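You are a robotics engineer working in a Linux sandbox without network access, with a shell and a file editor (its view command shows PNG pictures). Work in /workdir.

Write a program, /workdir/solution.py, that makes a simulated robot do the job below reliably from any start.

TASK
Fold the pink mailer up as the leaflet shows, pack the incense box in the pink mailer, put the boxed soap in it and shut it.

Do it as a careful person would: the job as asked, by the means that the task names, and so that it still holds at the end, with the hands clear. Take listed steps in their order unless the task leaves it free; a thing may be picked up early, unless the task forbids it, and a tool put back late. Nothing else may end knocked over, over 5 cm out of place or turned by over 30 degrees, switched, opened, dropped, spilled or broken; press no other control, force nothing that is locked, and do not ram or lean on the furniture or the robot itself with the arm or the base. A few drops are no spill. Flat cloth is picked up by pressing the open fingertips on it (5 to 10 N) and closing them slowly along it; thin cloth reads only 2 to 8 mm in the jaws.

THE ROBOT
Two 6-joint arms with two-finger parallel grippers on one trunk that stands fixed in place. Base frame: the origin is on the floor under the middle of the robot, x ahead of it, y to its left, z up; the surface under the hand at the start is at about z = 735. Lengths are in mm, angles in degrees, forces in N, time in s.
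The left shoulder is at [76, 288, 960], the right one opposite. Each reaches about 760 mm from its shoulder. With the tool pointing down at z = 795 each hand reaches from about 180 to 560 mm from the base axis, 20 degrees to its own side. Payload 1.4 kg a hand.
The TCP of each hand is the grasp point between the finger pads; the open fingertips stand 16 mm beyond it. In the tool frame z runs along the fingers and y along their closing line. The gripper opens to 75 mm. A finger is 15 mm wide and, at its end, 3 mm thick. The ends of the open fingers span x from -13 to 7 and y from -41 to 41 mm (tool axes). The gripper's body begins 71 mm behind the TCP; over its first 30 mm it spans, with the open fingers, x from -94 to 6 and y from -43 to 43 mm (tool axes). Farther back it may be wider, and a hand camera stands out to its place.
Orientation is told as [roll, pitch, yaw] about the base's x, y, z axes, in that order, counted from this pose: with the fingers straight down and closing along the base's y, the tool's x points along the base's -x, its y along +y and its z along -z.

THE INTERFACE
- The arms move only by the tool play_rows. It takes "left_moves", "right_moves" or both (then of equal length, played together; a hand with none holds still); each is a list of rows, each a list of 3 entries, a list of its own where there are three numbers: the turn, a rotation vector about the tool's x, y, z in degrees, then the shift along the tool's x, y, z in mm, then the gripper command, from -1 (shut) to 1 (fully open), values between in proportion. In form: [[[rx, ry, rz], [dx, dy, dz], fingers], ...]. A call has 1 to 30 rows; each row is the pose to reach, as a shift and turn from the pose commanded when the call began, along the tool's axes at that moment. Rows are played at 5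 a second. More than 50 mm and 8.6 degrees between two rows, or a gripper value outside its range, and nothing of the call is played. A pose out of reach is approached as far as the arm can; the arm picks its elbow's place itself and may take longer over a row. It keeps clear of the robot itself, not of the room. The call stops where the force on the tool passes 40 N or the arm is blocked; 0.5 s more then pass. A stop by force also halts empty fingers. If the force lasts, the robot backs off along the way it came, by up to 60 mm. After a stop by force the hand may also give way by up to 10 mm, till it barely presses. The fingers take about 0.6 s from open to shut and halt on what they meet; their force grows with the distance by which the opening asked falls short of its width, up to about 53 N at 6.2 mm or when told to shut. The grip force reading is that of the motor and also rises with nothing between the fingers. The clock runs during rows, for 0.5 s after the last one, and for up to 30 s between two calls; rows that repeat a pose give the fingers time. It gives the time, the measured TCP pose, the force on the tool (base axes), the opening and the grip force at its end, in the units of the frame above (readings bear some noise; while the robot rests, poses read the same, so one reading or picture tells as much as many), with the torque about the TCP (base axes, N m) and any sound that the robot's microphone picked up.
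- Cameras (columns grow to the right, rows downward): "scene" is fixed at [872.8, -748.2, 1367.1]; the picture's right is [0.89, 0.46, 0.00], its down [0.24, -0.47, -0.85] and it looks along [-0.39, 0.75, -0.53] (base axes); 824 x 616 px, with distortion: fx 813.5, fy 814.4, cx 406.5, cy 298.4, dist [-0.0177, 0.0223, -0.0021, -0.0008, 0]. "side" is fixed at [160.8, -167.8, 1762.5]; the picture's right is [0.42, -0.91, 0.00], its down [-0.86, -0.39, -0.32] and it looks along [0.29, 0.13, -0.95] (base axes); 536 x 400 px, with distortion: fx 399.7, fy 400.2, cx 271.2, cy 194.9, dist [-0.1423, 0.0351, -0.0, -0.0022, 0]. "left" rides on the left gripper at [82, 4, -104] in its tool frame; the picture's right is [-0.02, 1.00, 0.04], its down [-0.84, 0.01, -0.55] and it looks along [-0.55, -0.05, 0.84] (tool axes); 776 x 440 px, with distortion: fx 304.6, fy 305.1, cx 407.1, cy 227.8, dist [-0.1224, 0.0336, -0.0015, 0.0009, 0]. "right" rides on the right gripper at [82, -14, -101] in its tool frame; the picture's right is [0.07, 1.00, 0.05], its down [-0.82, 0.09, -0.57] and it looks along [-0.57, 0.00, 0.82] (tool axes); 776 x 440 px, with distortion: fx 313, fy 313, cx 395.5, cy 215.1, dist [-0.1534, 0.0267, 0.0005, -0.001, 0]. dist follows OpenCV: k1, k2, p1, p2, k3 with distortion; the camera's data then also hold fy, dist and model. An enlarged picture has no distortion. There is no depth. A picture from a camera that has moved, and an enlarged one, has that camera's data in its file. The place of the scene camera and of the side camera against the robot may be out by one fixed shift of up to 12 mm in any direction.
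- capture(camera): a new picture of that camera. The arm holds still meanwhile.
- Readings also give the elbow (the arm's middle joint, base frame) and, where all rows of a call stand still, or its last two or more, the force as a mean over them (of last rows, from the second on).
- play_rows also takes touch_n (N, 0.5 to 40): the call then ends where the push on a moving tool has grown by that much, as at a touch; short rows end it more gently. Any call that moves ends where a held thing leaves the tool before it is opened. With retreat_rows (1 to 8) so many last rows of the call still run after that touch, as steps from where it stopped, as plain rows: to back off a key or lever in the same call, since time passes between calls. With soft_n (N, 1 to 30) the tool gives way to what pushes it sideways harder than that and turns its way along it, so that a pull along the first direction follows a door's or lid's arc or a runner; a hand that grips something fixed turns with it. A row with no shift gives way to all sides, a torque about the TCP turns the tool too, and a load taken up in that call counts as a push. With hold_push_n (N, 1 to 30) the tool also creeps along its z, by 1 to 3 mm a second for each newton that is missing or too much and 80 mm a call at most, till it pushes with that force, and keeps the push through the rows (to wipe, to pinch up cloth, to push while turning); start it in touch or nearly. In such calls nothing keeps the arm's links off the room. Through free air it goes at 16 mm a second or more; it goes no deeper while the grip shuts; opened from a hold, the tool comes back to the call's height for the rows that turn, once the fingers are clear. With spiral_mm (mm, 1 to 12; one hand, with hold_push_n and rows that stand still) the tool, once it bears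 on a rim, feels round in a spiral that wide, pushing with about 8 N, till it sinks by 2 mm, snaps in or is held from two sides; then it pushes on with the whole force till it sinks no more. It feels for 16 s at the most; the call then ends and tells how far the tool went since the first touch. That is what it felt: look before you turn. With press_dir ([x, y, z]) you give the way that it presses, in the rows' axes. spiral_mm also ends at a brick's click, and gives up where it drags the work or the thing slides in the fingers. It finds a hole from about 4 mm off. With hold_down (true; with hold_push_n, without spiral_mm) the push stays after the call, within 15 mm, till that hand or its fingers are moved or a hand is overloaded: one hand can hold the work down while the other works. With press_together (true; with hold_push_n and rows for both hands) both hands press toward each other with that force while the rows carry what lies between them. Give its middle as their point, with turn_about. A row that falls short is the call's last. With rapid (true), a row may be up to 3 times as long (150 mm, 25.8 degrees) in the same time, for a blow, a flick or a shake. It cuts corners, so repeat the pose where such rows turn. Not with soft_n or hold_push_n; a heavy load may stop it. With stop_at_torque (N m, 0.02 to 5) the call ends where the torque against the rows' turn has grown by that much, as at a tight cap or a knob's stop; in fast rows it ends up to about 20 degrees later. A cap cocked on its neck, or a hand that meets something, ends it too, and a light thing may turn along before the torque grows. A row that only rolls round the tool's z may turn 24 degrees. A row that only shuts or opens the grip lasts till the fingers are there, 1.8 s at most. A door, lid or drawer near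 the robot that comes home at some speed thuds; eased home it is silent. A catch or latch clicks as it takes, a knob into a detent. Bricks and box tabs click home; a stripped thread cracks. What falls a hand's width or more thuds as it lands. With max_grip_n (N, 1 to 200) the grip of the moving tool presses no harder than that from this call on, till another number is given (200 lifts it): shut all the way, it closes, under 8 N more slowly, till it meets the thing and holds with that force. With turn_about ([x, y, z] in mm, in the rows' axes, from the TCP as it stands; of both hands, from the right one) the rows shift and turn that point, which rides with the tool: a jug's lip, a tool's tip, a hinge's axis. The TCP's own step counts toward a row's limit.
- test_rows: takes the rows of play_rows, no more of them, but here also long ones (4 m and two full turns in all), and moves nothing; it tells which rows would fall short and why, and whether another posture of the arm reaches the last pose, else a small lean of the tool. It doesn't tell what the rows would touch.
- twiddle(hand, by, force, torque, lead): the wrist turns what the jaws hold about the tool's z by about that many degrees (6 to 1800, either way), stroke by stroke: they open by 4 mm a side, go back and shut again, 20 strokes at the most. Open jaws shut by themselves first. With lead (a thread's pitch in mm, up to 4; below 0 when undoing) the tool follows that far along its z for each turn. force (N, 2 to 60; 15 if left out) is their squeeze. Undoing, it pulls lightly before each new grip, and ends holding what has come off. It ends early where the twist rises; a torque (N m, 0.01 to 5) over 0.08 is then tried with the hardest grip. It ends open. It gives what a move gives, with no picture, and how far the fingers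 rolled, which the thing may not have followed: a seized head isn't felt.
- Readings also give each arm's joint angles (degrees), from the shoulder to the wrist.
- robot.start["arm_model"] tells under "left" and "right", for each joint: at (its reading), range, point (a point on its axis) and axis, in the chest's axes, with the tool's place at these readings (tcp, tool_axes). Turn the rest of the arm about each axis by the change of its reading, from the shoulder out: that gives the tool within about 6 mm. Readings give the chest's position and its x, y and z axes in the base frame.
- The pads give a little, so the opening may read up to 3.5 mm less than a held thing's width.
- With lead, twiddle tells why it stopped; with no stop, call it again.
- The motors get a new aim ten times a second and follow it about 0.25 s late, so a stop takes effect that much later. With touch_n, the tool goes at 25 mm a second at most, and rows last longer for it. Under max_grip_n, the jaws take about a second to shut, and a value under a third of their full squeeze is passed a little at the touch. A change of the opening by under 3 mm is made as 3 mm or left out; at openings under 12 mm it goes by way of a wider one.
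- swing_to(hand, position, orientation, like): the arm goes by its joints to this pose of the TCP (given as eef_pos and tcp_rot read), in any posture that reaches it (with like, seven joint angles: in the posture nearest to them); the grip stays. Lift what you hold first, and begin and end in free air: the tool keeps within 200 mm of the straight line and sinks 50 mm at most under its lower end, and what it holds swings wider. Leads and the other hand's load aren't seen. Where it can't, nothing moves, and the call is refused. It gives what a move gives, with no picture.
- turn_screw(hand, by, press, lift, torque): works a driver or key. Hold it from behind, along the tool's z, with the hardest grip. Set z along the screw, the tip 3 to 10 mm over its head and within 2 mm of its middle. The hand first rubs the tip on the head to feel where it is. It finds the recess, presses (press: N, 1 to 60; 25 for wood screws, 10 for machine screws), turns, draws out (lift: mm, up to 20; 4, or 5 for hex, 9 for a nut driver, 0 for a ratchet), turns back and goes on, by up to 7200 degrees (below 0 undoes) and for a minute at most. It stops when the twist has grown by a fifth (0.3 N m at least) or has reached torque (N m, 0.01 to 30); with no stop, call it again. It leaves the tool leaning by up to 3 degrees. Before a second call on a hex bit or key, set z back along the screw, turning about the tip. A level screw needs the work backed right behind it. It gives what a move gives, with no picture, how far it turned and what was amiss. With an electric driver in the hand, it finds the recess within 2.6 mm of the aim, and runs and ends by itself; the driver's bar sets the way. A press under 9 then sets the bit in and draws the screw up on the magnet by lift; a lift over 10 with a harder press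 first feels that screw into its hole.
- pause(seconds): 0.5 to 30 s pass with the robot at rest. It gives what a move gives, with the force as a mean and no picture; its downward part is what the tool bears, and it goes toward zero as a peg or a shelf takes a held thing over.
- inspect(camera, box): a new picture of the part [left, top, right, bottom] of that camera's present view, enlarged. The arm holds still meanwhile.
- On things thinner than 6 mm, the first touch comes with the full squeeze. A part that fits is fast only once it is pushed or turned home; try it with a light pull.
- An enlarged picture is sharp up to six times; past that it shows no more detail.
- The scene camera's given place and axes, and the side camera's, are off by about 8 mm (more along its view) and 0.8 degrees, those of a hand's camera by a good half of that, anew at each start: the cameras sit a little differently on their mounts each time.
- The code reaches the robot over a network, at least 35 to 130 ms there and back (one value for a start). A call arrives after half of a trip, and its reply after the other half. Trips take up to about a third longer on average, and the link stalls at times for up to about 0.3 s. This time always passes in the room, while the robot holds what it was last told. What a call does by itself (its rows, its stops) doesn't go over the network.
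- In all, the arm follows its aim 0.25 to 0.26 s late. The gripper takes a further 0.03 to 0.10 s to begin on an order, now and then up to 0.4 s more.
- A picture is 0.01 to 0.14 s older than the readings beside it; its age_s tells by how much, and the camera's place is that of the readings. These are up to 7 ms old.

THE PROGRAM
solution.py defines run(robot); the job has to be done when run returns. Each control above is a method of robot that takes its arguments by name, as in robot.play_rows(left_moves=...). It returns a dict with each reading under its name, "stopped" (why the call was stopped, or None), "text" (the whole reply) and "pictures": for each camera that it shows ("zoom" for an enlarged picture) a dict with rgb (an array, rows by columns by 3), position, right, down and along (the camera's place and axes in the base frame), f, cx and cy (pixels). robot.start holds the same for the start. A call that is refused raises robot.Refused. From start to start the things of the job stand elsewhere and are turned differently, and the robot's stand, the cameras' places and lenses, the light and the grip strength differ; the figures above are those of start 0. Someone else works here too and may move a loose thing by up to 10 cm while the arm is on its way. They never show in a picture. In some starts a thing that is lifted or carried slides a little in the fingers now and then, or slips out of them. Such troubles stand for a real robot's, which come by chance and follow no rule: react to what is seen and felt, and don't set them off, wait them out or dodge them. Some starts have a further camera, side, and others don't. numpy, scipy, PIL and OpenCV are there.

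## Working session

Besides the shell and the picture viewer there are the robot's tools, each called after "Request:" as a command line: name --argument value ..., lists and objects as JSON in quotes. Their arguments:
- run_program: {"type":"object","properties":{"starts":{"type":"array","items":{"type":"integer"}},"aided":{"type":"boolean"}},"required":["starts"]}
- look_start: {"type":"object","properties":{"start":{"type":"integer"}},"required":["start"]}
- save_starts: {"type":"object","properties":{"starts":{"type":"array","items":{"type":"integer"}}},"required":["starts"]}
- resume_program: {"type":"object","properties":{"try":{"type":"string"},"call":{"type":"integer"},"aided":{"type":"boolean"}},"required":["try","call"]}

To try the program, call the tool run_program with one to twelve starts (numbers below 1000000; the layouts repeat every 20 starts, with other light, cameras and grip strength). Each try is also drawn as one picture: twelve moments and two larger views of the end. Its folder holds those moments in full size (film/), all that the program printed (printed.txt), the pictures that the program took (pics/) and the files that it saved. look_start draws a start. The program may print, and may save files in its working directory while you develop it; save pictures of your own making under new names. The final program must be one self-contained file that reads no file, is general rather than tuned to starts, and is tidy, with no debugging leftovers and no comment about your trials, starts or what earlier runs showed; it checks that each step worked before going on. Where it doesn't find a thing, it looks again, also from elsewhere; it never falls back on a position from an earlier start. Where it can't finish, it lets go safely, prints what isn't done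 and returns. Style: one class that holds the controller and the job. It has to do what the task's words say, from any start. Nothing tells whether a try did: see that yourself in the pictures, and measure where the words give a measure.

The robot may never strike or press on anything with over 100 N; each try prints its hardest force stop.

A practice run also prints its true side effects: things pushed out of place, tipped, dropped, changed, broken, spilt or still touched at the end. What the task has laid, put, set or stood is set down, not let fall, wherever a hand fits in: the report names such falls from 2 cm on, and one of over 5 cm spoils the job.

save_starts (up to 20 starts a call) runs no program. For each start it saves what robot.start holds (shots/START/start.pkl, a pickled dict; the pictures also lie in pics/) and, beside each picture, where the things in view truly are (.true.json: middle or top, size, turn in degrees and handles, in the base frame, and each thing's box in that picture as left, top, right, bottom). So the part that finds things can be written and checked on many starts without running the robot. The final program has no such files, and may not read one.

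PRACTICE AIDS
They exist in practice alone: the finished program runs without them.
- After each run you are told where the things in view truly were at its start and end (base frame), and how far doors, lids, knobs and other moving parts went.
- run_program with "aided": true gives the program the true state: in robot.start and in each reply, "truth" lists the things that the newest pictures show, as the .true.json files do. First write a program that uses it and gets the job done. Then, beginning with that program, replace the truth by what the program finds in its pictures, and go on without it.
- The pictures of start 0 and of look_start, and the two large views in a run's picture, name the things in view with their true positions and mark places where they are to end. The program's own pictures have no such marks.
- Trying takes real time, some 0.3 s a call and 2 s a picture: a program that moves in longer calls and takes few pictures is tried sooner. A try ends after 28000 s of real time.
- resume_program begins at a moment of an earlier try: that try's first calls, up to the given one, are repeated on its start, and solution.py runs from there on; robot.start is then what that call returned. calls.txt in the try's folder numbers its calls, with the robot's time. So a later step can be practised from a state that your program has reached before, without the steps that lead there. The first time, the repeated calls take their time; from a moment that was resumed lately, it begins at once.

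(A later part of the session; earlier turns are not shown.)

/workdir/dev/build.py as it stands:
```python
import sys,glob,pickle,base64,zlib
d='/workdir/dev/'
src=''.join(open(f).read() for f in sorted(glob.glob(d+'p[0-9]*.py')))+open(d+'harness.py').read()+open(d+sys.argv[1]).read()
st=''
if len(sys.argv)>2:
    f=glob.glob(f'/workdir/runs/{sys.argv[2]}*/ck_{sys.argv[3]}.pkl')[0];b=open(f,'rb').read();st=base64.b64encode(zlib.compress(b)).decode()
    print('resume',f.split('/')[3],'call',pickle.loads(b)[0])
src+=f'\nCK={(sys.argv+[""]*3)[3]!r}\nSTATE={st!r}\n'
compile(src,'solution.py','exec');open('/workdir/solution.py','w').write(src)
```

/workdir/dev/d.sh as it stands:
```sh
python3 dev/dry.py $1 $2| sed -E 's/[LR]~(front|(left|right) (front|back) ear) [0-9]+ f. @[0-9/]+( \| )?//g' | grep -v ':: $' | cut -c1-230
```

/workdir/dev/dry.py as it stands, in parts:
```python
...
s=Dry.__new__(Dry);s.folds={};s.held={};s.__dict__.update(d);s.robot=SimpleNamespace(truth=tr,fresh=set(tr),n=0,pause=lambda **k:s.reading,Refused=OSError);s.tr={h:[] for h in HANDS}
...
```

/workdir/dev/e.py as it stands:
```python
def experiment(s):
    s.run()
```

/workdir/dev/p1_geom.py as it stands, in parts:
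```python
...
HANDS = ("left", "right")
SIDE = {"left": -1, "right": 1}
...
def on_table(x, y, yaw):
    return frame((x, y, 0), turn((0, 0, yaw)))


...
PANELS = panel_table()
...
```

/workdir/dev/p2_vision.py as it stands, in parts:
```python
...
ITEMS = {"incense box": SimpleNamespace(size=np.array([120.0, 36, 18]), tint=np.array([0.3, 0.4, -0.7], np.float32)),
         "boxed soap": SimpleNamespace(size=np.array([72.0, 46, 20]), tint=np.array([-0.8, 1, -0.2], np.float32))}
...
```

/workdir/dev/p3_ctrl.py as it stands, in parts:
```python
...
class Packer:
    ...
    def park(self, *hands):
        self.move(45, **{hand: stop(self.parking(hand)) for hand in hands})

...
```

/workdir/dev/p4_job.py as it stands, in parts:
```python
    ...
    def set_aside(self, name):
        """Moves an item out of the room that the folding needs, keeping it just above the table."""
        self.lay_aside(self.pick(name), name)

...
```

```bash
cd /workdir; cat > dev/ed.py <<'E'
def experiment(s):
    s.carriers={n:'left' if p[1,3]>0 else 'right' for n,p in s.places.items()}
    s.folds=dict.fromkeys(PANELS,0.);s.park(*HANDS)
    for n in ITEMS:
      h=s.carriers[n]
      for x,y in ((270,200),(520,200),(270,480),(520,400)):
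        for yaw in (-90,-70,-45,0,60,80):
          s.places={n:on_table(x,-SIDE[h]*y,-SIDE[h]*yaw)};s.park(h)
          try: s.set_aside(n)
          except RuntimeError as e: print('Error',h,x,y,yaw)
E
python3 dev/build.py ed.py 067_start45 front;  sh dev/d.sh 22 6 > /tmp/o; grep -E "shelf|shifted|arms|ik |table|dry|yaw" /tmp/o | sort -k5,5n | awk '!s[$3 $4]++'; grep Error /tmp/o;  python3 dev/build.py e.py
```

```text
resume 067_start45 call 202
jaws:699<pick:968 :: shifted right -33 z6 @0/2
jaws:699<pick:968 :: shifted left -31 z6 @0/2
approach:880<pick:959 :: ik left -18 [-10.  66.  28.  85.  94. -12.] @0/1
approach:880<pick:959 :: ik right -18 [-10.  66.  28.  85.  93. -11.] @0/1
approach:880<pick:959<set_aside:994<experiment:1731 :: shelf 32 row 15 of 16 [357.   -2.6 -96.7] @0/1
approach:880<pick:959<set_aside:994<experiment:1731 :: shelf 33 row 15 of 16 [357.   -2.6 -96.7] @0/1
approach:880<pick:959<set_aside:994<experiment:1731 :: shelf 43 row 14 of 15 [357.   -2.6 -96.7] @0/1
approach:880<pick:959<set_aside:994<experiment:1731 :: shelf 45 row 14 of 15 [357.   -2.6 -96.7] @0/1
approach:880<pick:964<set_aside:994<experiment:1731 :: shelf 44 row 0 of 3 [357.   -2.6 -96.7] @0/1
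approach:880<pick:964<set_aside:994<experiment:1731 :: shelf 46 row 2 of 3 [357.   -2.6 -96.7] @0/1 | shifted left -1 z29 @0/1
approach:880<pick:964<set_aside:994<experiment:1731 :: shelf 47 row 1 of 3 [357.   -2.6 -96.7] @0/1 | shifted left -28 z30 @0/1
approach:880<pick:964<set_aside:994<experiment:1731 :: shelf 48 row 1 of 3 [357.   -2.6 -96.7] @0/1 | shifted left -27 z30 @0/1
approach:881<pick:964<set_aside:994<experiment:1731 :: shelf 36 row 0 of 1 [357.   -2.6 -96.7] @0/1
approach:881<pick:964<set_aside:994<experiment:1731 :: shelf 37 row 0 of 1 [357.   -2.6 -96.7] @0/1
approach:882<pick:959<set_aside:994<experiment:1731 :: shelf 29 row 1 of 2 [357.   -2.6 -96.7] @0/1
approach:882<pick:959<set_aside:994<experiment:1731 :: shelf 41 row 1 of 2 [357.   -2.6 -96.7] @0/1
pick:965<set_aside:994<experiment:1731 :: shelf 35 row 2 of 3 [357.   -2.6 -96.7] @0/1
dry: rows 2928 calls 721
```

Request:
run_program --starts '[61,69,73,79,62,70,72,74,78,67]' --aided true

```text
start 61: the program ran to its end; ended at 1268 s after 906 calls; force stops 0; side effects: none; picture: runs/068_start61/film.png
truly, at the start (base frame, mm): pink mailer middle [478.0, -154.0, 743.0], turned 17.0 degrees; incense box middle [417.0, 238.0, 751.0], turned -85.0 degrees; pink mailer inside top [477.0, -150.0, 745.0], turned 17.0 degrees; boxed soap middle [437.0, -365.0, 752.0], turned -70.0 degrees; pink mailer left lid wing middle [325.0, -12.0, 743.0], turned to 0.0 degrees (shut 90.0, open 0.0); pink mailer tuck flap middle [402.0, 100.0, 743.0], turned to -0.0 degrees (shut 90.0, open 0.0); pink mailer left back ear middle [341.0, -102.0, 743.0], turned to 0.0 degrees (shut 90.0, open 0.0); pink mailer lid middle [426.0, 18.0, 743.0], turned to -0.0 degrees (shut 90.0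, open 0.0); pink mailer back wall middle [452.0, -67.0, 743.0], turned to -0.0 degrees (shut 90.0, open 0.0); pink mailer left wall top middle [325.0, -200.0, 743.0], turned to 0.0 degrees (shut 90.0, open 0.0); pink mailer left outer wall middle [359.0, -190.0, 743.0], turned to -0.0 degrees (shut 90.0, open 0.0); pink mailer left inner wall middle [292.0, -210.0, 743.0], turned to 0.0 degrees (shut 90.0, open 0.0); pink mailer right lid wing middle [527.0, 49.0, 743.0], turned to 0.0 degrees (shut 90.0, open 0.0); pink mailer right back ear middle [564.0, -35.0, 743.0], turned to 0.0 degrees (shut 90.0, open 0.0); teal pyjama shorts middle [479.0, 10.0, 642.0], its own corners (two of the hem, then the upper outer ends) [[217.0, 307.0, 646.0], [267.0, -326.0, 646.0], [736.0, -169.0, 646.0], [704.0, 223.0, 651.0]], the middle of its top edge [720.0, 29.0, 642.0], 100% lying open; pressing board middle [481.0, 10.0, 636.0], turned -85.0 degrees
truly, at the end (base frame, mm): pink mailer middle [411.0, -5.0, 743.0], turned -69.0 degrees; incense box middle [435.0, 11.0, 754.0], turned -71.0 degrees; pink mailer inside top [415.0, -3.0, 745.0], turned -69.0 degrees; boxed soap middle [396.0, -14.0, 755.0], turned 108.0 degrees; pink mailer left wall top middle [378.0, 79.0, 807.0], turned to 89.3 degrees (shut 90.0, open 0.0); pink mailer left outer wall middle [377.0, 82.0, 775.0], turned to 89.6 degrees (shut 90.0, open 0.0); pink mailer right front ear middle [413.0, -101.0, 774.0], turned to 89.5 degrees (shut 90.0, open 0.0); pink mailer left back ear middle [408.0, 91.0, 773.0], turned to 89.5 degrees (shut 90.0, open 0.0); pink mailer left inner wall middle [380.0, 76.0, 776.0], turned to 90.0 degrees (shut 90.0, open 0.0); pink mailer left lid wing middle [382.0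, 71.0, 781.0], turned to 91.0 degrees (shut 90.0, open 0.0); pink mailer right wall top middle [444.0, -89.0, 807.0], turned to 84.7 degrees (shut 90.0, open 0.0); pink mailer right outer wall middle [445.0, -92.0, 775.0], turned to 89.6 degrees (shut 90.0, open 0.0); pink mailer right inner wall middle [443.0, -85.0, 776.0], turned to 94.6 degrees (shut 90.0, open 0.0); pink mailer right lid wing middle [441.0, -80.0, 781.0], turned to 92.9 degrees (shut 90.0, open 0.0); pink mailer right back ear middle [474.0, -77.0, 773.0], turned to 89.5 degrees (shut 90.0, open 0.0); pink mailer front wall middle [356.0, -27.0, 775.0], turned to 89.2 degrees (shut 90.0, open 0.0)
truly, parts that move: pink mailer left lid wing turns from 90 (shut) to 0 (open) degrees: 0 at the start, 0 to 157.1 on the way, 91 at the end; pink mailer tuck flap turns from 90 (shut) to 0 (open) degrees: -0 at the start, -0 to 110.9 on the way, 88.5 at the end; pink mailer left back ear turns from 90 (shut) to 0 (open) degrees: 0 at the start, -2.6 to 144.3 on the way, 89.5 at the end; pink mailer lid turns from 90 (shut) to 0 (open) degrees: -0 at the start, -5.9 to 91.1 on the way, 91.1 at the end; pink mailer back wall turns from 90 (shut) to 0 (open) degrees: -0 at the start, -0.1 to 136.3 on the way, 91.2 at the end; pink mailer left wall top turns from 90 (shut) to 0 (open) degrees: 0 at the start, 0 to 98.7 on the way, 89.3 at the end; pink mailer left outer wall turns from 90 (shut) to 0 (open) degrees: -0 at the start, -0.1 to 90.4 on the way, 89.6 at the end; pink mailer left inner wall turns from 90 (shut) to 0 (open) degrees: 0 at the start, 0 to 108.9 on the way, 90 at the end

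start 69: the program ran to its end; ended at 1140 s after 834 calls; force stops 0; side effects: none; picture: runs/068_start69/film.png
truly, at the start (base frame, mm): pink mailer middle [397.0, 51.0, 733.0], turned -83.0 degrees; incense box middle [455.0, 391.0, 740.0], turned -89.0 degrees; pink mailer inside top [401.0, 52.0, 734.0], turned -83.0 degrees; boxed soap middle [444.0, -208.0, 741.0], turned -87.0 degrees; pink mailer left inner wall middle [373.0, 244.0, 733.0], turned to 0.0 degrees (shut 90.0, open 0.0); pink mailer right inner wall middle [422.0, -141.0, 733.0], turned to 0.0 degrees (shut 90.0, open 0.0); pink mailer left wall top middle [377.0, 210.0, 733.0], turned to 0.0 degrees (shut 90.0, open 0.0); pink mailer right wall top middle [418.0, -107.0, 733.0], turned to 0.0 degrees (shut 90.0, open 0.0); pink mailer left front ear middle [294.0, 155.0, 733.0], turned to -0.0 degrees (shut 90.0, open 0.0); pink mailer left outer wall middle [382.0, 175.0, 733.0], turned to -0.0 degrees (shut 90.0, open 0.0)
truly, at the end (base frame, mm): pink mailer middle [419.0, -2.0, 733.0], turned -70.0 degrees; incense box middle [445.0, 10.0, 743.0], turned -73.0 degrees; pink mailer inside top [423.0, -1.0, 734.0], turned -70.0 degrees; boxed soap middle [408.0, -20.0, 744.0], turned -73.0 degrees; pink mailer left wall top middle [388.0, 83.0, 796.0], turned to 83.7 degrees (shut 90.0, open 0.0); pink mailer left outer wall middle [387.0, 86.0, 764.0], turned to 89.6 degrees (shut 90.0, open 0.0); pink mailer right front ear middle [420.0, -98.0, 763.0], turned to 89.5 degrees (shut 90.0, open 0.0); pink mailer left back ear middle [418.0, 94.0, 762.0], turned to 89.5 degrees (shut 90.0, open 0.0); pink mailer left inner wall middle [389.0, 79.0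, 765.0], turned to 95.6 degrees (shut 90.0, open 0.0); pink mailer right wall top middle [451.0, -86.0, 796.0], turned to 84.8 degrees (shut 90.0, open 0.0); pink mailer left front ear middle [357.0, 71.0, 763.0], turned to 89.5 degrees (shut 90.0, open 0.0); pink mailer left lid wing middle [392.0, 75.0, 770.0], turned to 91.4 degrees (shut 90.0, open 0.0); pink mailer right outer wall middle [452.0, -90.0, 764.0], turned to 89.6 degrees (shut 90.0, open 0.0); pink mailer right inner wall middle [449.0, -83.0, 765.0], turned to 94.5 degrees (shut 90.0, open 0.0); pink mailer right lid wing middle [448.0, -78.0, 770.0], turned to 92.0 degrees (shut 90.0, open 0.0); pink mailer right back ear middle [481.0, -75.0, 762.0], turned to 89.5 degrees (shut 90.0, open 0.0)
truly, parts that move: pink mailer left inner wall turns from 90 (shut) to 0 (open) degrees: 0 at the start, 0 to 108.8 on the way, 95.6 at the end; pink mailer right inner wall turns from 90 (shut) to 0 (open) degrees: 0 at the start, 0 to 101.2 on the way, 94.5 at the end; pink mailer left wall top turns from 90 (shut) to 0 (open) degrees: 0 at the start, 0 to 99.5 on the way, 83.7 at the end; pink mailer right wall top turns from 90 (shut) to 0 (open) degrees: 0 at the start, 0 to 98.6 on the way, 84.8 at the end; pink mailer left front ear turns from 90 (shut) to 0 (open) degrees: -0 at the start, -2 to 157 on the way, 89.5 at the end; pink mailer left outer wall turns from 90 (shut) to 0 (open) degrees: -0 at the start, -0.1 to 90.4 on the way, 89.6 at the end; pink mailer right front ear turns from 90 (shut) to 0 (open) degrees: -0 at the start, -2 to 154.1 on the way, 89.5 at the end; pink mailer right outer wall turns from 90 (shut) to 0 (open) degrees: -0 at the start, -0 to 90.4 on the way, 89.6 at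 the end

start 73: the program ran to its end; ended at 1241 s after 896 calls; force stops 0; side effects: none; picture: runs/068_start73/film.png
truly, at the start (base frame, mm): pink mailer middle [342.0, -26.0, 744.0], turned -52.0 degrees; incense box middle [353.0, 299.0, 752.0], turned -86.0 degrees; pink mailer inside top [345.0, -23.0, 746.0], turned -52.0 degrees; boxed soap middle [364.0, -317.0, 753.0], turned -99.0 degrees; pink mailer left back ear middle [340.0, 121.0, 744.0], turned to 0.0 degrees (shut 90.0, open 0.0); pink mailer left lid wing middle [418.0, 168.0, 744.0], turned to 0.0 degrees (shut 90.0, open 0.0); pink mailer left wall top middle [243.0, 100.0, 744.0], turned to 0.0 degrees (shut 90.0, open 0.0); pink mailer left outer wall middle [264.0, 73.0, 744.0], turned to -0.0 degrees (shut 90.0, open 0.0); pink mailer left inner wall middle [222.0, 127.0, 744.0], turned to 0.0 degrees (shut 90.0, open 0.0); pink mailer lid middle [483.0, 85.0, 744.0], turned to -0.0 degrees (shut 90.0, open 0.0); pink mailer back wall middle [413.0, 30.0, 744.0], turned to -0.0 degrees (shut 90.0, open 0.0); pink mailer tuck flap middle [550.0, 138.0, 744.0], turned to -0.0 degrees (shut 90.0, open 0.0); pink mailer left front ear middle [200.0, 10.0, 744.0], turned to -0.0 degrees (shut 90.0, open 0.0); pink mailer right lid wing middle [548.0, 3.0, 744.0], turned to 0.0 degrees (shut 90.0, open 0.0); pink mailer right back ear middle [483.0, -62.0, 744.0], turned to 0.0 degrees (shut 90.0, open 0.0); pink mailer front wall middle [271.0, -82.0, 744.0], turned to 0.0 degrees (shut 90.0, open 0.0)
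truly, at the end (base frame, mm): pink mailer middle [417.0, -7.0, 744.0], turned -69.0 degrees; incense box middle [451.0, 10.0, 755.0], turned -71.0 degrees; pink mailer inside top [421.0, -5.0, 746.0], turned -69.0 degrees; pink mailer left wall top middle [385.0, 78.0, 808.0], turned to 81.5 degrees (shut 90.0, open 0.0); pink mailer left outer wall middle [384.0, 81.0, 776.0], turned to 89.6 degrees (shut 90.0, open 0.0); pink mailer right front ear middle [418.0, -103.0, 775.0], turned to 89.5 degrees (shut 90.0, open 0.0); pink mailer left back ear middle [415.0, 89.0, 774.0], turned to 89.5 degrees (shut 90.0, open 0.0); pink mailer left inner wall middle [387.0, 74.0, 777.0], turned to 97.8 degrees (shut 90.0, open 0.0); pink mailer left lid wing middle [389.0, 70.0, 782.0], turned to 90.8 degrees (shut 90.0, open 0.0); pink mailer left front ear middle [354.0, 66.0, 775.0], turned to 89.5 degrees (shut 90.0, open 0.0); pink mailer right wall top middle [449.0, -91.0, 807.0], turned to 88.8 degrees (shut 90.0, open 0.0); pink mailer right outer wall middle [450.0, -94.0, 776.0], turned to 89.6 degrees (shut 90.0, open 0.0); pink mailer right inner wall middle [448.0, -87.0, 776.0], turned to 90.6 degrees (shut 90.0, open 0.0); pink mailer right lid wing middle [447.0, -83.0, 782.0], turned to 91.2 degrees (shut 90.0, open 0.0); pink mailer right back ear middle [479.0, -80.0, 774.0], turned to 89.5 degrees (shut 90.0, open 0.0); pink mailer front wall middle [362.0, -28.0, 776.0], turned to 89.2 degrees (shut 90.0, open 0.0)
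truly, parts that move: pink mailer left back ear turns from 90 (shut) to 0 (open) degrees: 0 at the start, -2.6 to 145.9 on the way, 89.5 at the end; pink mailer left lid wing turns from 90 (shut) to 0 (open) degrees: 0 at the start, 0 to 156.9 on the way, 90.8 at the end; pink mailer left wall top turns from 90 (shut) to 0 (open) degrees: 0 at the start, 0 to 98.9 on the way, 81.5 at the end; pink mailer left outer wall turns from 90 (shut) to 0 (open) degrees: -0 at the start, -0.1 to 90.4 on the way, 89.6 at the end; pink mailer left inner wall turns from 90 (shut) to 0 (open) degrees: 0 at the start, 0 to 105.7 on the way, 97.8 at the end; pink mailer lid turns from 90 (shut) to 0 (open) degrees: -0 at the start, -4.9 to 91.1 on the way, 91.1 at the end; pink mailer back wall turns from 90 (shut) to 0 (open) degrees: -0 at the start, -0.3 to 136.3 on the way, 91.2 at the end; pink mailer tuck flap turns from 90 (shut) to 0 (open) degrees: -0 at the start, -0.8 to 114.2 on the way, 88.5 at the end
raising the front wall: the front wall could not be pinched

start 79: the program ran to its end; ended at 1159 s after 851 calls; force stops 1, the hardest at 40 N; side effects: none; picture: runs/068_start79/film.png
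truly, at the start (base frame, mm): pink mailer middle [342.0, -27.0, 743.0], turned -64.0 degrees; incense box middle [345.0, 297.0, 750.0], turned -84.0 degrees; pink mailer inside top [346.0, -26.0, 744.0], turned -64.0 degrees; boxed soap middle [402.0, -364.0, 751.0], turned -55.0 degrees; pink mailer right front ear middle [314.0, -171.0, 743.0], turned to -0.0 degrees (shut 90.0, open 0.0); pink mailer right wall top middle [413.0, -171.0, 743.0], turned to 0.0 degrees (shut 90.0, open 0.0); pink mailer right outer wall middle [397.0, -139.0, 743.0], turned to -0.0 degrees (shut 90.0, open 0.0); pink mailer right inner wall middle [428.0, -201.0, 743.0], turned to 0.0 degrees (shut 90.0, open 0.0); pink mailer front wall middle [261.0, -67.0, 743.0], turned to 0.0 degrees (shut 90.0, open 0.0); pink mailer right back ear middle [473.0, -92.0, 743.0], turned to 0.0 degrees (shut 90.0, open 0.0); pink mailer left outer wall middle [286.0, 85.0, 743.0], turned to -0.0 degrees (shut 90.0, open 0.0); pink mailer left wall top middle [271.0, 116.0, 743.0], turned to 0.0 degrees (shut 90.0, open 0.0); pink mailer left inner wall middle [256.0, 147.0, 743.0], turned to 0.0 degrees (shut 90.0, open 0.0); pink mailer left front ear middle [210.0, 37.0, 743.0], turned to -0.0 degrees (shut 90.0, open 0.0); pink mailer left back ear middle [370.0, 116.0, 743.0], turned to 0.0 degrees (shut 90.0, open 0.0); pink mailer back wall middle [423.0, 13.0, 743.0], turned to -0.0 degrees (shut 90.0, open 0.0)
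truly, at the end (base frame, mm): pink mailer middle [415.0, 0.0, 743.0], turned -69.0 degrees; incense box middle [443.0, 17.0, 753.0], turned -72.0 degrees; pink mailer inside top [419.0, 2.0, 744.0], turned -69.0 degrees; boxed soap middle [404.0, -12.0, 754.0], turned 110.0 degrees; pink mailer left wall top middle [383.0, 84.0, 806.0], turned to 82.6 degrees (shut 90.0, open 0.0); pink mailer left outer wall middle [381.0, 87.0, 775.0], turned to 89.6 degrees (shut 90.0, open 0.0); pink mailer right wall top middle [447.0, -84.0, 806.0], turned to 84.5 degrees (shut 90.0, open 0.0); pink mailer left back ear middle [413.0, 96.0, 773.0], turned to 89.5 degrees (shut 90.0, open 0.0); pink mailer left inner wall middle [384.0, 81.0, 776.0], turned to 96.7 degrees (shut 90.0, open 0.0); pink mailer left front ear middle [352.0, 72.0, 773.0], turned to 89.5 degrees (shut 90.0, open 0.0); pink mailer left lid wing middle [387.0, 75.0, 780.0], turned to 93.6 degrees (shut 90.0, open 0.0); pink mailer right outer wall middle [449.0, -87.0, 775.0], turned to 89.6 degrees (shut 90.0, open 0.0); pink mailer right inner wall middle [446.0, -81.0, 776.0], turned to 94.9 degrees (shut 90.0, open 0.0); pink mailer right lid wing middle [445.0, -76.0, 780.0], turned to 91.5 degrees (shut 90.0, open 0.0); pink mailer right back ear middle [477.0, -72.0, 773.0], turned to 89.5 degrees (shut 90.0, open 0.0); pink mailer front wall middle [360.0, -21.0, 774.0], turned to 89.2 degrees (shut 90.0, open 0.0)
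truly, parts that move: pink mailer right front ear turns from 90 (shut) to 0 (open) degrees: -0 at the start, -1.2 to 157.2 on the way, 89.5 at the end; pink mailer right wall top turns from 90 (shut) to 0 (open) degrees: 0 at the start, 0 to 98.2 on the way, 84.5 at the end; pink mailer right outer wall turns from 90 (shut) to 0 (open) degrees: -0 at the start, -0 to 90.4 on the way, 89.6 at the end; pink mailer right inner wall turns from 90 (shut) to 0 (open) degrees: 0 at the start, 0 to 108.5 on the way, 94.9 at the end; pink mailer front wall turns from 90 (shut) to 0 (open) degrees: 0 at the start, 0 to 135.2 on the way, 89.2 at the end; pink mailer right back ear turns from 90 (shut) to 0 (open) degrees: 0 at the start, -1.3 to 154.8 on the way, 89.5 at the end; pink mailer left outer wall turns from 90 (shut) to 0 (open) degrees: -0 at the start, -0.1 to 90.4 on the way, 89.6 at the end; pink mailer left wall top turns from 90 (shut) to 0 (open) degrees: 0 at the start, 0 to 99.5 on the way, 82.6 at the end

start 62: the program ran to its end; ended at 1345 s after 939 calls; force stops 0; side effects: none; picture: runs/068_start62/film.png
truly, at the start (base frame, mm): pink mailer middle [379.0, -27.0, 743.0], turned -107.0 degrees; incense box middle [482.0, 290.0, 750.0], turned -96.0 degrees; pink mailer inside top [383.0, -28.0, 744.0], turned -107.0 degrees; boxed soap middle [430.0, -348.0, 751.0], turned -135.0 degrees; pink mailer left front ear middle [329.0, 110.0, 743.0], turned to -0.0 degrees (shut 90.0, open 0.0); pink mailer left outer wall middle [417.0, 92.0, 743.0], turned to -0.0 degrees (shut 90.0, open 0.0); pink mailer left wall top middle [427.0, 126.0, 743.0], turned to 0.0 degrees (shut 90.0, open 0.0); pink mailer front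 wall middle [293.0, 0.0, 743.0], turned to 0.0 degrees (shut 90.0, open 0.0); pink mailer left inner wall middle [437.0, 158.0, 743.0], turned to 0.0 degrees (shut 90.0, open 0.0); pink mailer left back ear middle [499.0, 58.0, 743.0], turned to 0.0 degrees (shut 90.0, open 0.0); pink mailer back wall middle [466.0, -54.0, 743.0], turned to -0.0 degrees (shut 90.0, open 0.0); pink mailer right front ear middle [260.0, -112.0, 743.0], turned to -0.0 degrees (shut 90.0, open 0.0); pink mailer right outer wall middle [342.0, -146.0, 743.0], turned to -0.0 degrees (shut 90.0, open 0.0); pink mailer left lid wing middle [583.0, 20.0, 743.0], turned to 0.0 degrees (shut 90.0, open 0.0); pink mailer right wall top middle [332.0, -180.0, 743.0], turned to 0.0 degrees (shut 90.0, open 0.0); pink mailer right back ear middle [430.0, -164.0, 743.0], turned to 0.0 degrees (shut 90.0, open 0.0)
truly, at the end (base frame, mm): pink mailer middle [419.0, -7.0, 743.0], turned -69.0 degrees; incense box middle [445.0, 6.0, 753.0], turned 107.0 degrees; pink mailer inside top [423.0, -6.0, 744.0], turned -69.0 degrees; boxed soap middle [406.0, -21.0, 754.0], turned -70.0 degrees; pink mailer left wall top middle [387.0, 77.0, 806.0], turned to 83.6 degrees (shut 90.0, open 0.0); pink mailer left outer wall middle [386.0, 80.0, 775.0], turned to 89.6 degrees (shut 90.0, open 0.0); pink mailer right front ear middle [419.0, -103.0, 773.0], turned to 89.5 degrees (shut 90.0, open 0.0); pink mailer left back ear middle [417.0, 88.0, 772.0], turned to 89.5 degrees (shut 90.0, open 0.0); pink mailer left inner wall middle [388.0, 74.0, 776.0], turned to 95.7 degrees (shut 90.0, open 0.0); pink mailer left front ear middle [356.0, 65.0, 773.0], turned to 89.5 degrees (shut 90.0, open 0.0);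 pink mailer left lid wing middle [391.0, 69.0, 780.0], turned to 92.5 degrees (shut 90.0, open 0.0); pink mailer right wall top middle [450.0, -92.0, 806.0], turned to 84.6 degrees (shut 90.0, open 0.0); pink mailer right outer wall middle [452.0, -95.0, 775.0], turned to 89.6 degrees (shut 90.0, open 0.0); pink mailer right inner wall middle [449.0, -88.0, 775.0], turned to 94.8 degrees (shut 90.0, open 0.0); pink mailer right lid wing middle [448.0, -84.0, 780.0], turned to 90.1 degrees (shut 90.0, open 0.0); pink mailer front wall middle [363.0, -28.0, 774.0], turned to 89.2 degrees (shut 90.0, open 0.0)
truly, parts that move: pink mailer left front ear turns from 90 (shut) to 0 (open) degrees: -0 at the start, -2.3 to 157.2 on the way, 89.5 at the end; pink mailer left outer wall turns from 90 (shut) to 0 (open) degrees: -0 at the start, -0.1 to 90.4 on the way, 89.6 at the end; pink mailer left wall top turns from 90 (shut) to 0 (open) degrees: 0 at the start, 0 to 99.3 on the way, 83.6 at the end; pink mailer front wall turns from 90 (shut) to 0 (open) degrees: 0 at the start, 0 to 136.2 on the way, 89.2 at the end; pink mailer left inner wall turns from 90 (shut) to 0 (open) degrees: 0 at the start, 0 to 106.2 on the way, 95.7 at the end; pink mailer left back ear turns from 90 (shut) to 0 (open) degrees: 0 at the start, -3.2 to 145.3 on the way, 89.5 at the end; pink mailer back wall turns from 90 (shut) to 0 (open) degrees: -0 at the start, -0.2 to 136.7 on the way, 91.2 at the end; pink mailer right front ear turns from 90 (shut) to 0 (open) degrees: -0 at the start, -2.3 to 154.4 on the way, 89.5 at the end
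folding the back wall: the back wall does not stay up

start 70: the program ran to its end; ended at 1299 s after 905 calls; force stops 0; side effects: none; picture: runs/068_start70/film.png
truly, at the start (base frame, mm): pink mailer middle [425.0, -64.0, 742.0], turned -93.0 degrees; incense box middle [471.0, 269.0, 750.0], turned -86.0 degrees; pink mailer inside top [429.0, -64.0, 744.0], turned -93.0 degrees; boxed soap middle [488.0, -352.0, 751.0], turned -84.0 degrees; pink mailer left front ear middle [342.0, 57.0, 742.0], turned to -0.0 degrees (shut 90.0, open 0.0); pink mailer left wall top middle [434.0, 96.0, 742.0], turned to 0.0 degrees (shut 90.0, open 0.0); pink mailer left inner wall middle [436.0, 130.0, 742.0], turned to 0.0 degrees (shut 90.0, open 0.0); pink mailer left outer wall middle [432.0, 61.0, 742.0], turned to -0.0 degrees (shut 90.0, open 0.0); pink mailer front wall middle [335.0, -59.0, 742.0], turned to 0.0 degrees (shut 90.0, open 0.0); pink mailer left back ear middle [520.0, 48.0, 742.0], turned to 0.0 degrees (shut 90.0, open 0.0); pink mailer back wall middle [515.0, -69.0, 742.0], turned to -0.0 degrees (shut 90.0, open 0.0); pink mailer right front ear middle [329.0, -175.0, 742.0], turned to -0.0 degrees (shut 90.0, open 0.0); pink mailer left lid wing middle [611.0, 32.0, 742.0], turned to 0.0 degrees (shut 90.0, open 0.0); pink mailer right outer wall middle [418.0, -188.0, 742.0], turned to -0.0 degrees (shut 90.0, open 0.0); pink mailer right inner wall middle [414.0, -257.0, 742.0], turned to 0.0 degrees (shut 90.0, open 0.0); pressing board middle [530.0, 40.0, 635.0], turned -86.0 degrees
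truly, at the end (base frame, mm): pink mailer middle [423.0, 1.0, 742.0], turned -69.0 degrees; incense box middle [459.0, 17.0, 753.0], turned -69.0 degrees; pink mailer inside top [427.0, 2.0, 744.0], turned -69.0 degrees; boxed soap middle [408.0, -3.0, 754.0], turned 107.0 degrees; pink mailer left wall top middle [391.0, 85.0, 806.0], turned to 84.3 degrees (shut 90.0, open 0.0); pink mailer left outer wall middle [390.0, 88.0, 774.0], turned to 89.6 degrees (shut 90.0, open 0.0); pink mailer left back ear middle [421.0, 97.0, 772.0], turned to 89.5 degrees (shut 90.0, open 0.0); pink mailer left inner wall middle [392.0, 82.0, 775.0], turned to 95.0 degrees (shut 90.0, open 0.0); pink mailer left front ear middle [360.0, 73.0, 773.0], turned to 89.5 degrees (shut 90.0, open 0.0); pink mailer left lid wing middle [395.0, 76.0, 780.0], turned to 94.4 degrees (shut 90.0, open 0.0); pink mailer right wall top middle [455.0, -83.0, 806.0], turned to 85.5 degrees (shut 90.0, open 0.0); pink mailer right outer wall middle [457.0, -86.0, 774.0], turned to 89.6 degrees (shut 90.0, open 0.0); pink mailer right inner wall middle [454.0, -80.0, 775.0], turned to 93.8 degrees (shut 90.0, open 0.0); pink mailer right lid wing middle [453.0, -75.0, 780.0], turned to 90.9 degrees (shut 90.0, open 0.0); pink mailer front wall middle [368.0, -20.0, 774.0], turned to 89.2 degrees (shut 90.0, open 0.0); pink mailer right back ear middle [485.0, -72.0, 772.0], turned to 89.5 degrees (shut 90.0, open 0.0)
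truly, parts that move: pink mailer left front ear turns from 90 (shut) to 0 (open) degrees: -0 at the start, -3.2 to 159.5 on the way, 89.5 at the end; pink mailer left wall top turns from 90 (shut) to 0 (open) degrees: 0 at the start, 0 to 98.3 on the way, 84.3 at the end; pink mailer left inner wall turns from 90 (shut) to 0 (open) degrees: 0 at the start, 0 to 106.1 on the way, 95 at the end; pink mailer left outer wall turns from 90 (shut) to 0 (open) degrees: -0 at the start, -0.1 to 90.4 on the way, 89.6 at the end; pink mailer front wall turns from 90 (shut) to 0 (open) degrees: 0 at the start, 0 to 136.9 on the way, 89.2 at the end; pink mailer left back ear turns from 90 (shut) to 0 (open) degrees: 0 at the start, -2.5 to 149 on the way, 89.5 at the end; pink mailer back wall turns from 90 (shut) to 0 (open) degrees: -0 at the start, -0.1 to 136.2 on the way, 91.2 at the end; pink mailer right front ear turns from 90 (shut) to 0 (open) degrees: -0 at the start, -3.2 to 155.2 on the way, 89.5 at the end

start 72: the program ran to its end; ended at 1281 s after 907 calls; force stops 0; side effects: none; picture: runs/068_start72/film.png
truly, at the start (base frame, mm): pink mailer middle [365.0, 64.0, 744.0], turned -103.0 degrees; incense box middle [367.0, 382.0, 752.0], turned -84.0 degrees; pink mailer inside top [369.0, 63.0, 746.0], turned -103.0 degrees; boxed soap middle [402.0, -235.0, 753.0], turned -83.0 degrees; pink mailer right wall top middle [329.0, -92.0, 744.0], turned to 0.0 degrees (shut 90.0, open 0.0); pink mailer right inner wall middle [322.0, -125.0, 744.0], turned to 0.0 degrees (shut 90.0, open 0.0); pink mailer right outer wall middle [337.0, -58.0, 744.0], turned to -0.0 degrees (shut 90.0, open 0.0); pink mailer left front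 ear middle [304.0, 197.0, 744.0], turned to -0.0 degrees (shut 90.0, open 0.0); pink mailer left wall top middle [401.0, 220.0, 744.0], turned to 0.0 degrees (shut 90.0, open 0.0); pink mailer left inner wall middle [408.0, 253.0, 744.0], turned to 0.0 degrees (shut 90.0, open 0.0); pink mailer right front ear middle [252.0, -29.0, 744.0], turned to -0.0 degrees (shut 90.0, open 0.0); pink mailer left outer wall middle [393.0, 186.0, 744.0], turned to -0.0 degrees (shut 90.0, open 0.0); pink mailer right back ear middle [426.0, -69.0, 744.0], turned to 0.0 degrees (shut 90.0, open 0.0); pink mailer front wall middle [277.0, 84.0, 744.0], turned to 0.0 degrees (shut 90.0, open 0.0); pink mailer left back ear middle [478.0, 157.0, 744.0], turned to 0.0 degrees (shut 90.0, open 0.0); pink mailer back wall middle [453.0, 44.0, 744.0], turned to -0.0 degrees (shut 90.0, open 0.0)
truly, at the end (base frame, mm): pink mailer middle [424.0, 3.0, 744.0], turned -69.0 degrees; incense box middle [454.0, 22.0, 755.0], turned -70.0 degrees; pink mailer inside top [428.0, 5.0, 746.0], turned -69.0 degrees; boxed soap middle [414.0, -11.0, 756.0], turned -70.0 degrees; pink mailer left wall top middle [391.0, 88.0, 808.0], turned to 83.4 degrees (shut 90.0, open 0.0); pink mailer left outer wall middle [390.0, 91.0, 776.0], turned to 89.6 degrees (shut 90.0, open 0.0); pink mailer left back ear middle [421.0, 99.0, 774.0], turned to 89.5 degrees (shut 90.0, open 0.0); pink mailer left inner wall middle [393.0, 84.0, 777.0], turned to 95.9 degrees (shut 90.0, open 0.0); pink mailer left front ear middle [361.0, 76.0, 775.0], turned to 89.5 degrees (shut 90.0, open 0.0); pink mailer left lid wing middle [395.0, 80.0, 782.0], turned to 90.9 degrees (shut 90.0, open 0.0); pink mailer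 right front ear middle [425.0, -93.0, 775.0], turned to 89.5 degrees (shut 90.0, open 0.0); pink mailer right wall top middle [456.0, -81.0, 808.0], turned to 83.8 degrees (shut 90.0, open 0.0); pink mailer right outer wall middle [457.0, -84.0, 776.0], turned to 89.6 degrees (shut 90.0, open 0.0); pink mailer right inner wall middle [455.0, -77.0, 777.0], turned to 95.6 degrees (shut 90.0, open 0.0); pink mailer right lid wing middle [453.0, -72.0, 782.0], turned to 91.8 degrees (shut 90.0, open 0.0); pink mailer front wall middle [368.0, -18.0, 776.0], turned to 89.2 degrees (shut 90.0, open 0.0)
truly, parts that move: pink mailer right wall top turns from 90 (shut) to 0 (open) degrees: 0 at the start, 0 to 99.6 on the way, 83.8 at the end; pink mailer right inner wall turns from 90 (shut) to 0 (open) degrees: 0 at the start, 0 to 109.3 on the way, 95.6 at the end; pink mailer right outer wall turns from 90 (shut) to 0 (open) degrees: -0 at the start, -0.1 to 90.4 on the way, 89.6 at the end; pink mailer left front ear turns from 90 (shut) to 0 (open) degrees: -0 at the start, -1.6 to 159.2 on the way, 89.5 at the end; pink mailer left wall top turns from 90 (shut) to 0 (open) degrees: 0 at the start, 0 to 98.5 on the way, 83.4 at the end; pink mailer left inner wall turns from 90 (shut) to 0 (open) degrees: 0 at the start, 0 to 104.3 on the way, 95.9 at the end; pink mailer right front ear turns from 90 (shut) to 0 (open) degrees: -0 at the start, -1.6 to 156.2 on the way, 89.5 at the end; pink mailer left outer wall turns from 90 (shut) to 0 (open) degrees: -0 at the start, -0.1 to 90.4 on the way, 89.6 at the end
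raising the front wall: the left arm can't follow its way

start 74: the program ran to its end; ended at 1225 s after 867 calls; force stops 0; side effects: none; picture: runs/068_start74/film.png
truly, at the start (base frame, mm): pink mailer middle [419.0, -46.0, 746.0], turned -113.0 degrees; incense box middle [421.0, 310.0, 753.0], turned -90.0 degrees; pink mailer inside top [422.0, -47.0, 747.0], turned -113.0 degrees; boxed soap middle [439.0, -341.0, 754.0], turned -99.0 degrees; pink mailer left front ear middle [383.0, 96.0, 746.0], turned to -0.0 degrees (shut 90.0, open 0.0); pink mailer front wall middle [336.0, -10.0, 746.0], turned to 0.0 degrees (shut 90.0, open 0.0); pink mailer left outer wall middle [468.0, 69.0, 746.0], turned to -0.0 degrees (shut 90.0, open 0.0); pink mailer left wall top middle [482.0, 101.0, 746.0], turned to 0.0 degrees (shut 90.0, open 0.0); pink mailer left inner wall middle [496.0, 133.0, 746.0], turned to 0.0 degrees (shut 90.0, open 0.0); pink mailer right front ear middle [291.0, -117.0, 746.0], turned to -0.0 degrees (shut 90.0, open 0.0); pink mailer left back ear middle [547.0, 26.0, 746.0], turned to 0.0 degrees (shut 90.0, open 0.0); pink mailer back wall middle [502.0, -82.0, 746.0], turned to -0.0 degrees (shut 90.0, open 0.0); pressing board middle [466.0, 69.0, 639.0], turned -89.0 degrees; pink mailer right outer wall middle [369.0, -160.0, 746.0], turned to -0.0 degrees (shut 90.0, open 0.0); pink mailer right inner wall middle [342.0, -224.0, 746.0], turned to 0.0 degrees (shut 90.0, open 0.0); pink mailer right wall top middle [355.0, -192.0, 746.0], turned to 0.0 degrees (shut 90.0, open 0.0)
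truly, at the end (base frame, mm): pink mailer middle [420.0, -2.0, 746.0], turned -69.0 degrees; pink mailer inside top [424.0, -1.0, 747.0], turned -69.0 degrees; boxed soap middle [409.0, -15.0, 757.0], turned -71.0 degrees; pink mailer left wall top middle [388.0, 82.0, 809.0], turned to 82.4 degrees (shut 90.0, open 0.0); pink mailer right front ear middle [422.0, -98.0, 776.0], turned to 89.5 degrees (shut 90.0, open 0.0); pink mailer left outer wall middle [387.0, 85.0, 778.0], turned to 89.6 degrees (shut 90.0, open 0.0); pink mailer right wall top middle [453.0, -86.0, 810.0], turned to 80.2 degrees (shut 90.0, open 0.0); pink mailer left back ear middle [418.0, 94.0, 776.0], turned to 89.5 degrees (shut 90.0, open 0.0); pink mailer left inner wall middle [390.0, 79.0, 779.0], turned to 96.9 degrees (shut 90.0, open 0.0); pink mailer left front ear middle [357.0, 70.0, 776.0], turned to 89.5 degrees (shut 90.0, open 0.0); pink mailer left lid wing middle [392.0, 74.0, 783.0], turned to 92.9 degrees (shut 90.0, open 0.0); pink mailer right outer wall middle [454.0, -89.0, 778.0], turned to 89.6 degrees (shut 90.0, open 0.0); pink mailer right inner wall middle [451.0, -83.0, 779.0], turned to 99.1 degrees (shut 90.0, open 0.0); pink mailer right lid wing middle [450.0, -78.0, 783.0], turned to 90.5 degrees (shut 90.0, open 0.0); pink mailer front wall middle [365.0, -23.0, 777.0], turned to 89.2 degrees (shut 90.0, open 0.0); pink mailer tuck flap middle [368.0, -22.0, 776.0], turned to 88.5 degrees (shut 90.0, open 0.0)
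truly, parts that move: pink mailer left front ear turns from 90 (shut) to 0 (open) degrees: -0 at the start, -2.1 to 154.9 on the way, 89.5 at the end; pink mailer front wall turns from 90 (shut) to 0 (open) degrees: 0 at the start, 0 to 136 on the way, 89.2 at the end; pink mailer left outer wall turns from 90 (shut) to 0 (open) degrees: -0 at the start, -0.1 to 90.4 on the way, 89.6 at the end; pink mailer left wall top turns from 90 (shut) to 0 (open) degrees: 0 at the start, 0 to 99.4 on the way, 82.4 at the end; pink mailer left inner wall turns from 90 (shut) to 0 (open) degrees: 0 at the start, 0 to 107.2 on the way, 96.9 at the end; pink mailer right front ear turns from 90 (shut) to 0 (open) degrees: -0 at the start, -2.1 to 155.7 on the way, 89.5 at the end; pink mailer left back ear turns from 90 (shut) to 0 (open) degrees: 0 at the start, -3.3 to 146.2 on the way, 89.5 at the end; pink mailer back wall turns from 90 (shut) to 0 (open) degrees: -0 at the start, -0 to 136.8 on the way, 91.2 at the end

start 78: the program ran to its end; ended at 1278 s after 910 calls; force stops 0; side effects: none; picture: runs/068_start78/film.png
truly, at the start (base frame, mm): pink mailer middle [413.0, 148.0, 740.0], turned -179.0 degrees; incense box middle [391.0, 364.0, 748.0], turned -91.0 degrees; pink mailer inside top [413.0, 144.0, 742.0], turned -179.0 degrees; boxed soap middle [388.0, -256.0, 749.0], turned -45.0 degrees; pink mailer right lid wing middle [310.0, -33.0, 740.0], turned to 0.0 degrees (shut 90.0, open 0.0); pink mailer lid middle [416.0, -31.0, 740.0], turned to -0.0 degrees (shut 90.0, open 0.0); pink mailer tuck flap middle [417.0, -116.0, 740.0], turned to -0.0 degrees (shut 90.0, open 0.0); pink mailer right back ear middle [298.0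, 58.0, 740.0], turned to 0.0 degrees (shut 90.0, open 0.0); pink mailer back wall middle [414.0, 58.0, 740.0], turned to -0.0 degrees (shut 90.0, open 0.0); pink mailer right front ear middle [296.0, 236.0, 740.0], turned to -0.0 degrees (shut 90.0, open 0.0); pink mailer front wall middle [412.0, 239.0, 740.0], turned to 0.0 degrees (shut 90.0, open 0.0); pink mailer right outer wall middle [288.0, 147.0, 740.0], turned to -0.0 degrees (shut 90.0, open 0.0); pink mailer right wall top middle [253.0, 146.0, 740.0], turned to 0.0 degrees (shut 90.0, open 0.0); pink mailer left lid wing middle [521.0, -30.0, 740.0], turned to 0.0 degrees (shut 90.0, open 0.0); pink mailer right inner wall middle [219.0, 146.0, 740.0], turned to 0.0 degrees (shut 90.0, open 0.0); pink mailer left back ear middle [531.0, 61.0, 740.0], turned to 0.0 degrees (shut 90.0, open 0.0)
truly, at the end (base frame, mm): pink mailer middle [422.0, 8.0, 740.0], turned -72.0 degrees; pink mailer inside top [426.0, 9.0, 742.0], turned -72.0 degrees; pink mailer left wall top middle [393.0, 94.0, 804.0], turned to 83.2 degrees (shut 90.0, open 0.0); pink mailer left outer wall middle [392.0, 97.0, 772.0], turned to 89.6 degrees (shut 90.0, open 0.0); pink mailer left front ear middle [362.0, 83.0, 771.0], turned to 89.5 degrees (shut 90.0, open 0.0); pink mailer left inner wall middle [395.0, 90.0, 773.0], turned to 96.1 degrees (shut 90.0, open 0.0); pink mailer left back ear middle [424.0, 104.0, 770.0], turned to 89.5 degrees (shut 90.0, open 0.0); pink mailer left lid wing middle [397.0, 86.0, 778.0], turned to 91.5 degrees (shut 90.0, open 0.0); pink mailer right front ear middle [419.0, -88.0, 771.0], turned to 89.5 degrees (shut 90.0, open 0.0); pink mailer right wall top middle [450.0, -77.0, 804.0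], turned to 83.8 degrees (shut 90.0, open 0.0); pink mailer right outer wall middle [451.0, -81.0, 772.0], turned to 89.6 degrees (shut 90.0, open 0.0); pink mailer right inner wall middle [449.0, -74.0, 773.0], turned to 95.5 degrees (shut 90.0, open 0.0); pink mailer right lid wing middle [448.0, -70.0, 778.0], turned to 89.3 degrees (shut 90.0, open 0.0); pink mailer right back ear middle [481.0, -67.0, 770.0], turned to 89.5 degrees (shut 90.0, open 0.0); pink mailer lid middle [422.0, 8.0, 801.0], turned to 91.1 degrees (shut 90.0, open 0.0); pink mailer front wall middle [365.0, -11.0, 772.0], turned to 89.2 degrees (shut 90.0, open 0.0)
truly, parts that move: pink mailer right lid wing turns from 90 (shut) to 0 (open) degrees: 0 at the start, 0 to 154.3 on the way, 89.3 at the end; pink mailer lid turns from 90 (shut) to 0 (open) degrees: -0 at the start, -5.9 to 91.1 on the way, 91.1 at the end; pink mailer tuck flap turns from 90 (shut) to 0 (open) degrees: -0 at the start, -1.1 to 115.8 on the way, 88.5 at the end; pink mailer right back ear turns from 90 (shut) to 0 (open) degrees: 0 at the start, -1.3 to 148 on the way, 89.5 at the end; pink mailer back wall turns from 90 (shut) to 0 (open) degrees: -0 at the start, -1 to 136.4 on the way, 91.2 at the end; pink mailer right front ear turns from 90 (shut) to 0 (open) degrees: -0 at the start, -3.2 to 152.8 on the way, 89.5 at the end; pink mailer front wall turns from 90 (shut) to 0 (open) degrees: 0 at the start, -0.1 to 137 on the way, 89.2 at the end; pink mailer right outer wall turns from 90 (shut) to 0 (open) degrees: -0 at the start, -0.1 to 90.4 on the way, 89.6 at the end

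start 67: the program ran to its end; ended at 1220 s after 896 calls; force stops 0; side effects: none; picture: runs/068_start67/film.png
truly, at the start (base frame, mm): pink mailer middle [368.0, 136.0, 744.0], turned -54.0 degrees; incense box middle [346.0, 380.0, 751.0], turned -84.0 degrees; pink mailer inside top [371.0, 138.0, 745.0], turned -54.0 degrees; boxed soap middle [391.0, -290.0, 752.0], turned -99.0 degrees; pink mailer right front ear middle [364.0, -11.0, 744.0], turned to -0.0 degrees (shut 90.0, open 0.0); pink mailer front wall middle [295.0, 82.0, 744.0], turned to 0.0 degrees (shut 90.0, open 0.0); pink mailer right outer wall middle [441.0, 35.0, 744.0], turned to -0.0 degrees (shut 90.0, open 0.0); pink mailer right wall top middle [462.0, 7.0, 744.0], turned to 0.0 degrees (shut 90.0, open 0.0); pink mailer right inner wall middle [482.0, -21.0, 744.0], turned to 0.0 degrees (shut 90.0, open 0.0); pink mailer left front ear middle [227.0, 177.0, 744.0], turned to -0.0 degrees (shut 90.0, open 0.0); pink mailer left inner wall middle [253.0, 292.0, 744.0], turned to 0.0 degrees (shut 90.0, open 0.0); pink mailer left wall top middle [273.0, 265.0, 744.0], turned to 0.0 degrees (shut 90.0, open 0.0); pink mailer right back ear middle [508.0, 95.0, 744.0], turned to 0.0 degrees (shut 90.0, open 0.0); pink mailer left outer wall middle [294.0, 237.0, 744.0], turned to -0.0 degrees (shut 90.0, open 0.0); pink mailer back wall middle [441.0, 189.0, 744.0], turned to -0.0 degrees (shut 90.0, open 0.0); pink mailer left back ear middle [371.0, 282.0, 744.0], turned to 0.0 degrees (shut 90.0, open 0.0)
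truly, at the end (base frame, mm): pink mailer middle [416.0, 13.0, 744.0], turned -71.0 degrees; incense box middle [445.0, 24.0, 754.0], turned -72.0 degrees; pink mailer inside top [419.0, 14.0, 745.0], turned -71.0 degrees; boxed soap middle [406.0, 3.0, 755.0], turned -75.0 degrees; pink mailer left wall top middle [385.0, 98.0, 807.0], turned to 83.1 degrees (shut 90.0, open 0.0); pink mailer left outer wall middle [384.0, 101.0, 776.0], turned to 89.6 degrees (shut 90.0, open 0.0); pink mailer left front ear middle [354.0, 87.0, 774.0], turned to 89.5 degrees (shut 90.0, open 0.0); pink mailer left inner wall middle [387.0, 94.0, 777.0], turned to 96.2 degrees (shut 90.0, open 0.0); pink mailer left back ear middle [416.0, 109.0, 774.0], turned to 89.5 degrees (shut 90.0, open 0.0); pink mailer left lid wing middle [389.0, 90.0, 781.0], turned to 91.3 degrees (shut 90.0, open 0.0); pink mailer right front ear middle [414.0, -83.0, 774.0], turned to 89.5 degrees (shut 90.0, open 0.0); pink mailer right wall top middle [446.0, -72.0, 807.0], turned to 84.8 degrees (shut 90.0, open 0.0); pink mailer right outer wall middle [447.0, -75.0, 776.0], turned to 89.6 degrees (shut 90.0, open 0.0); pink mailer right inner wall middle [444.0, -69.0, 777.0], turned to 94.5 degrees (shut 90.0, open 0.0); pink mailer right lid wing middle [443.0, -63.0, 781.0], turned to 94.5 degrees (shut 90.0, open 0.0); pink mailer right back ear middle [476.0, -61.0, 774.0], turned to 89.5 degrees (shut 90.0, open 0.0)
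truly, parts that move: pink mailer right front ear turns from 90 (shut) to 0 (open) degrees: -0 at the start, -2 to 153.5 on the way, 89.5 at the end; pink mailer front wall turns from 90 (shut) to 0 (open) degrees: 0 at the start, 0 to 136 on the way, 89.2 at the end; pink mailer right outer wall turns from 90 (shut) to 0 (open) degrees: -0 at the start, -0 to 90.4 on the way, 89.6 at the end; pink mailer right wall top turns from 90 (shut) to 0 (open) degrees: 0 at the start, 0 to 99.2 on the way, 84.8 at the end; pink mailer right inner wall turns from 90 (shut) to 0 (open) degrees: 0 at the start, 0 to 109.1 on the way, 94.5 at the end; pink mailer left front ear turns from 90 (shut) to 0 (open) degrees: -0 at the start, -2 to 158.9 on the way, 89.5 at the end; pink mailer left inner wall turns from 90 (shut) to 0 (open) degrees: 0 at the start, 0 to 108.2 on the way, 96.2 at the end; pink mailer left wall top turns from 90 (shut) to 0 (open) degrees: 0 at the start, 0 to 98.5 on the way, 83.1 at the end
moving the boxed soap aside: a pose is out of reach
```

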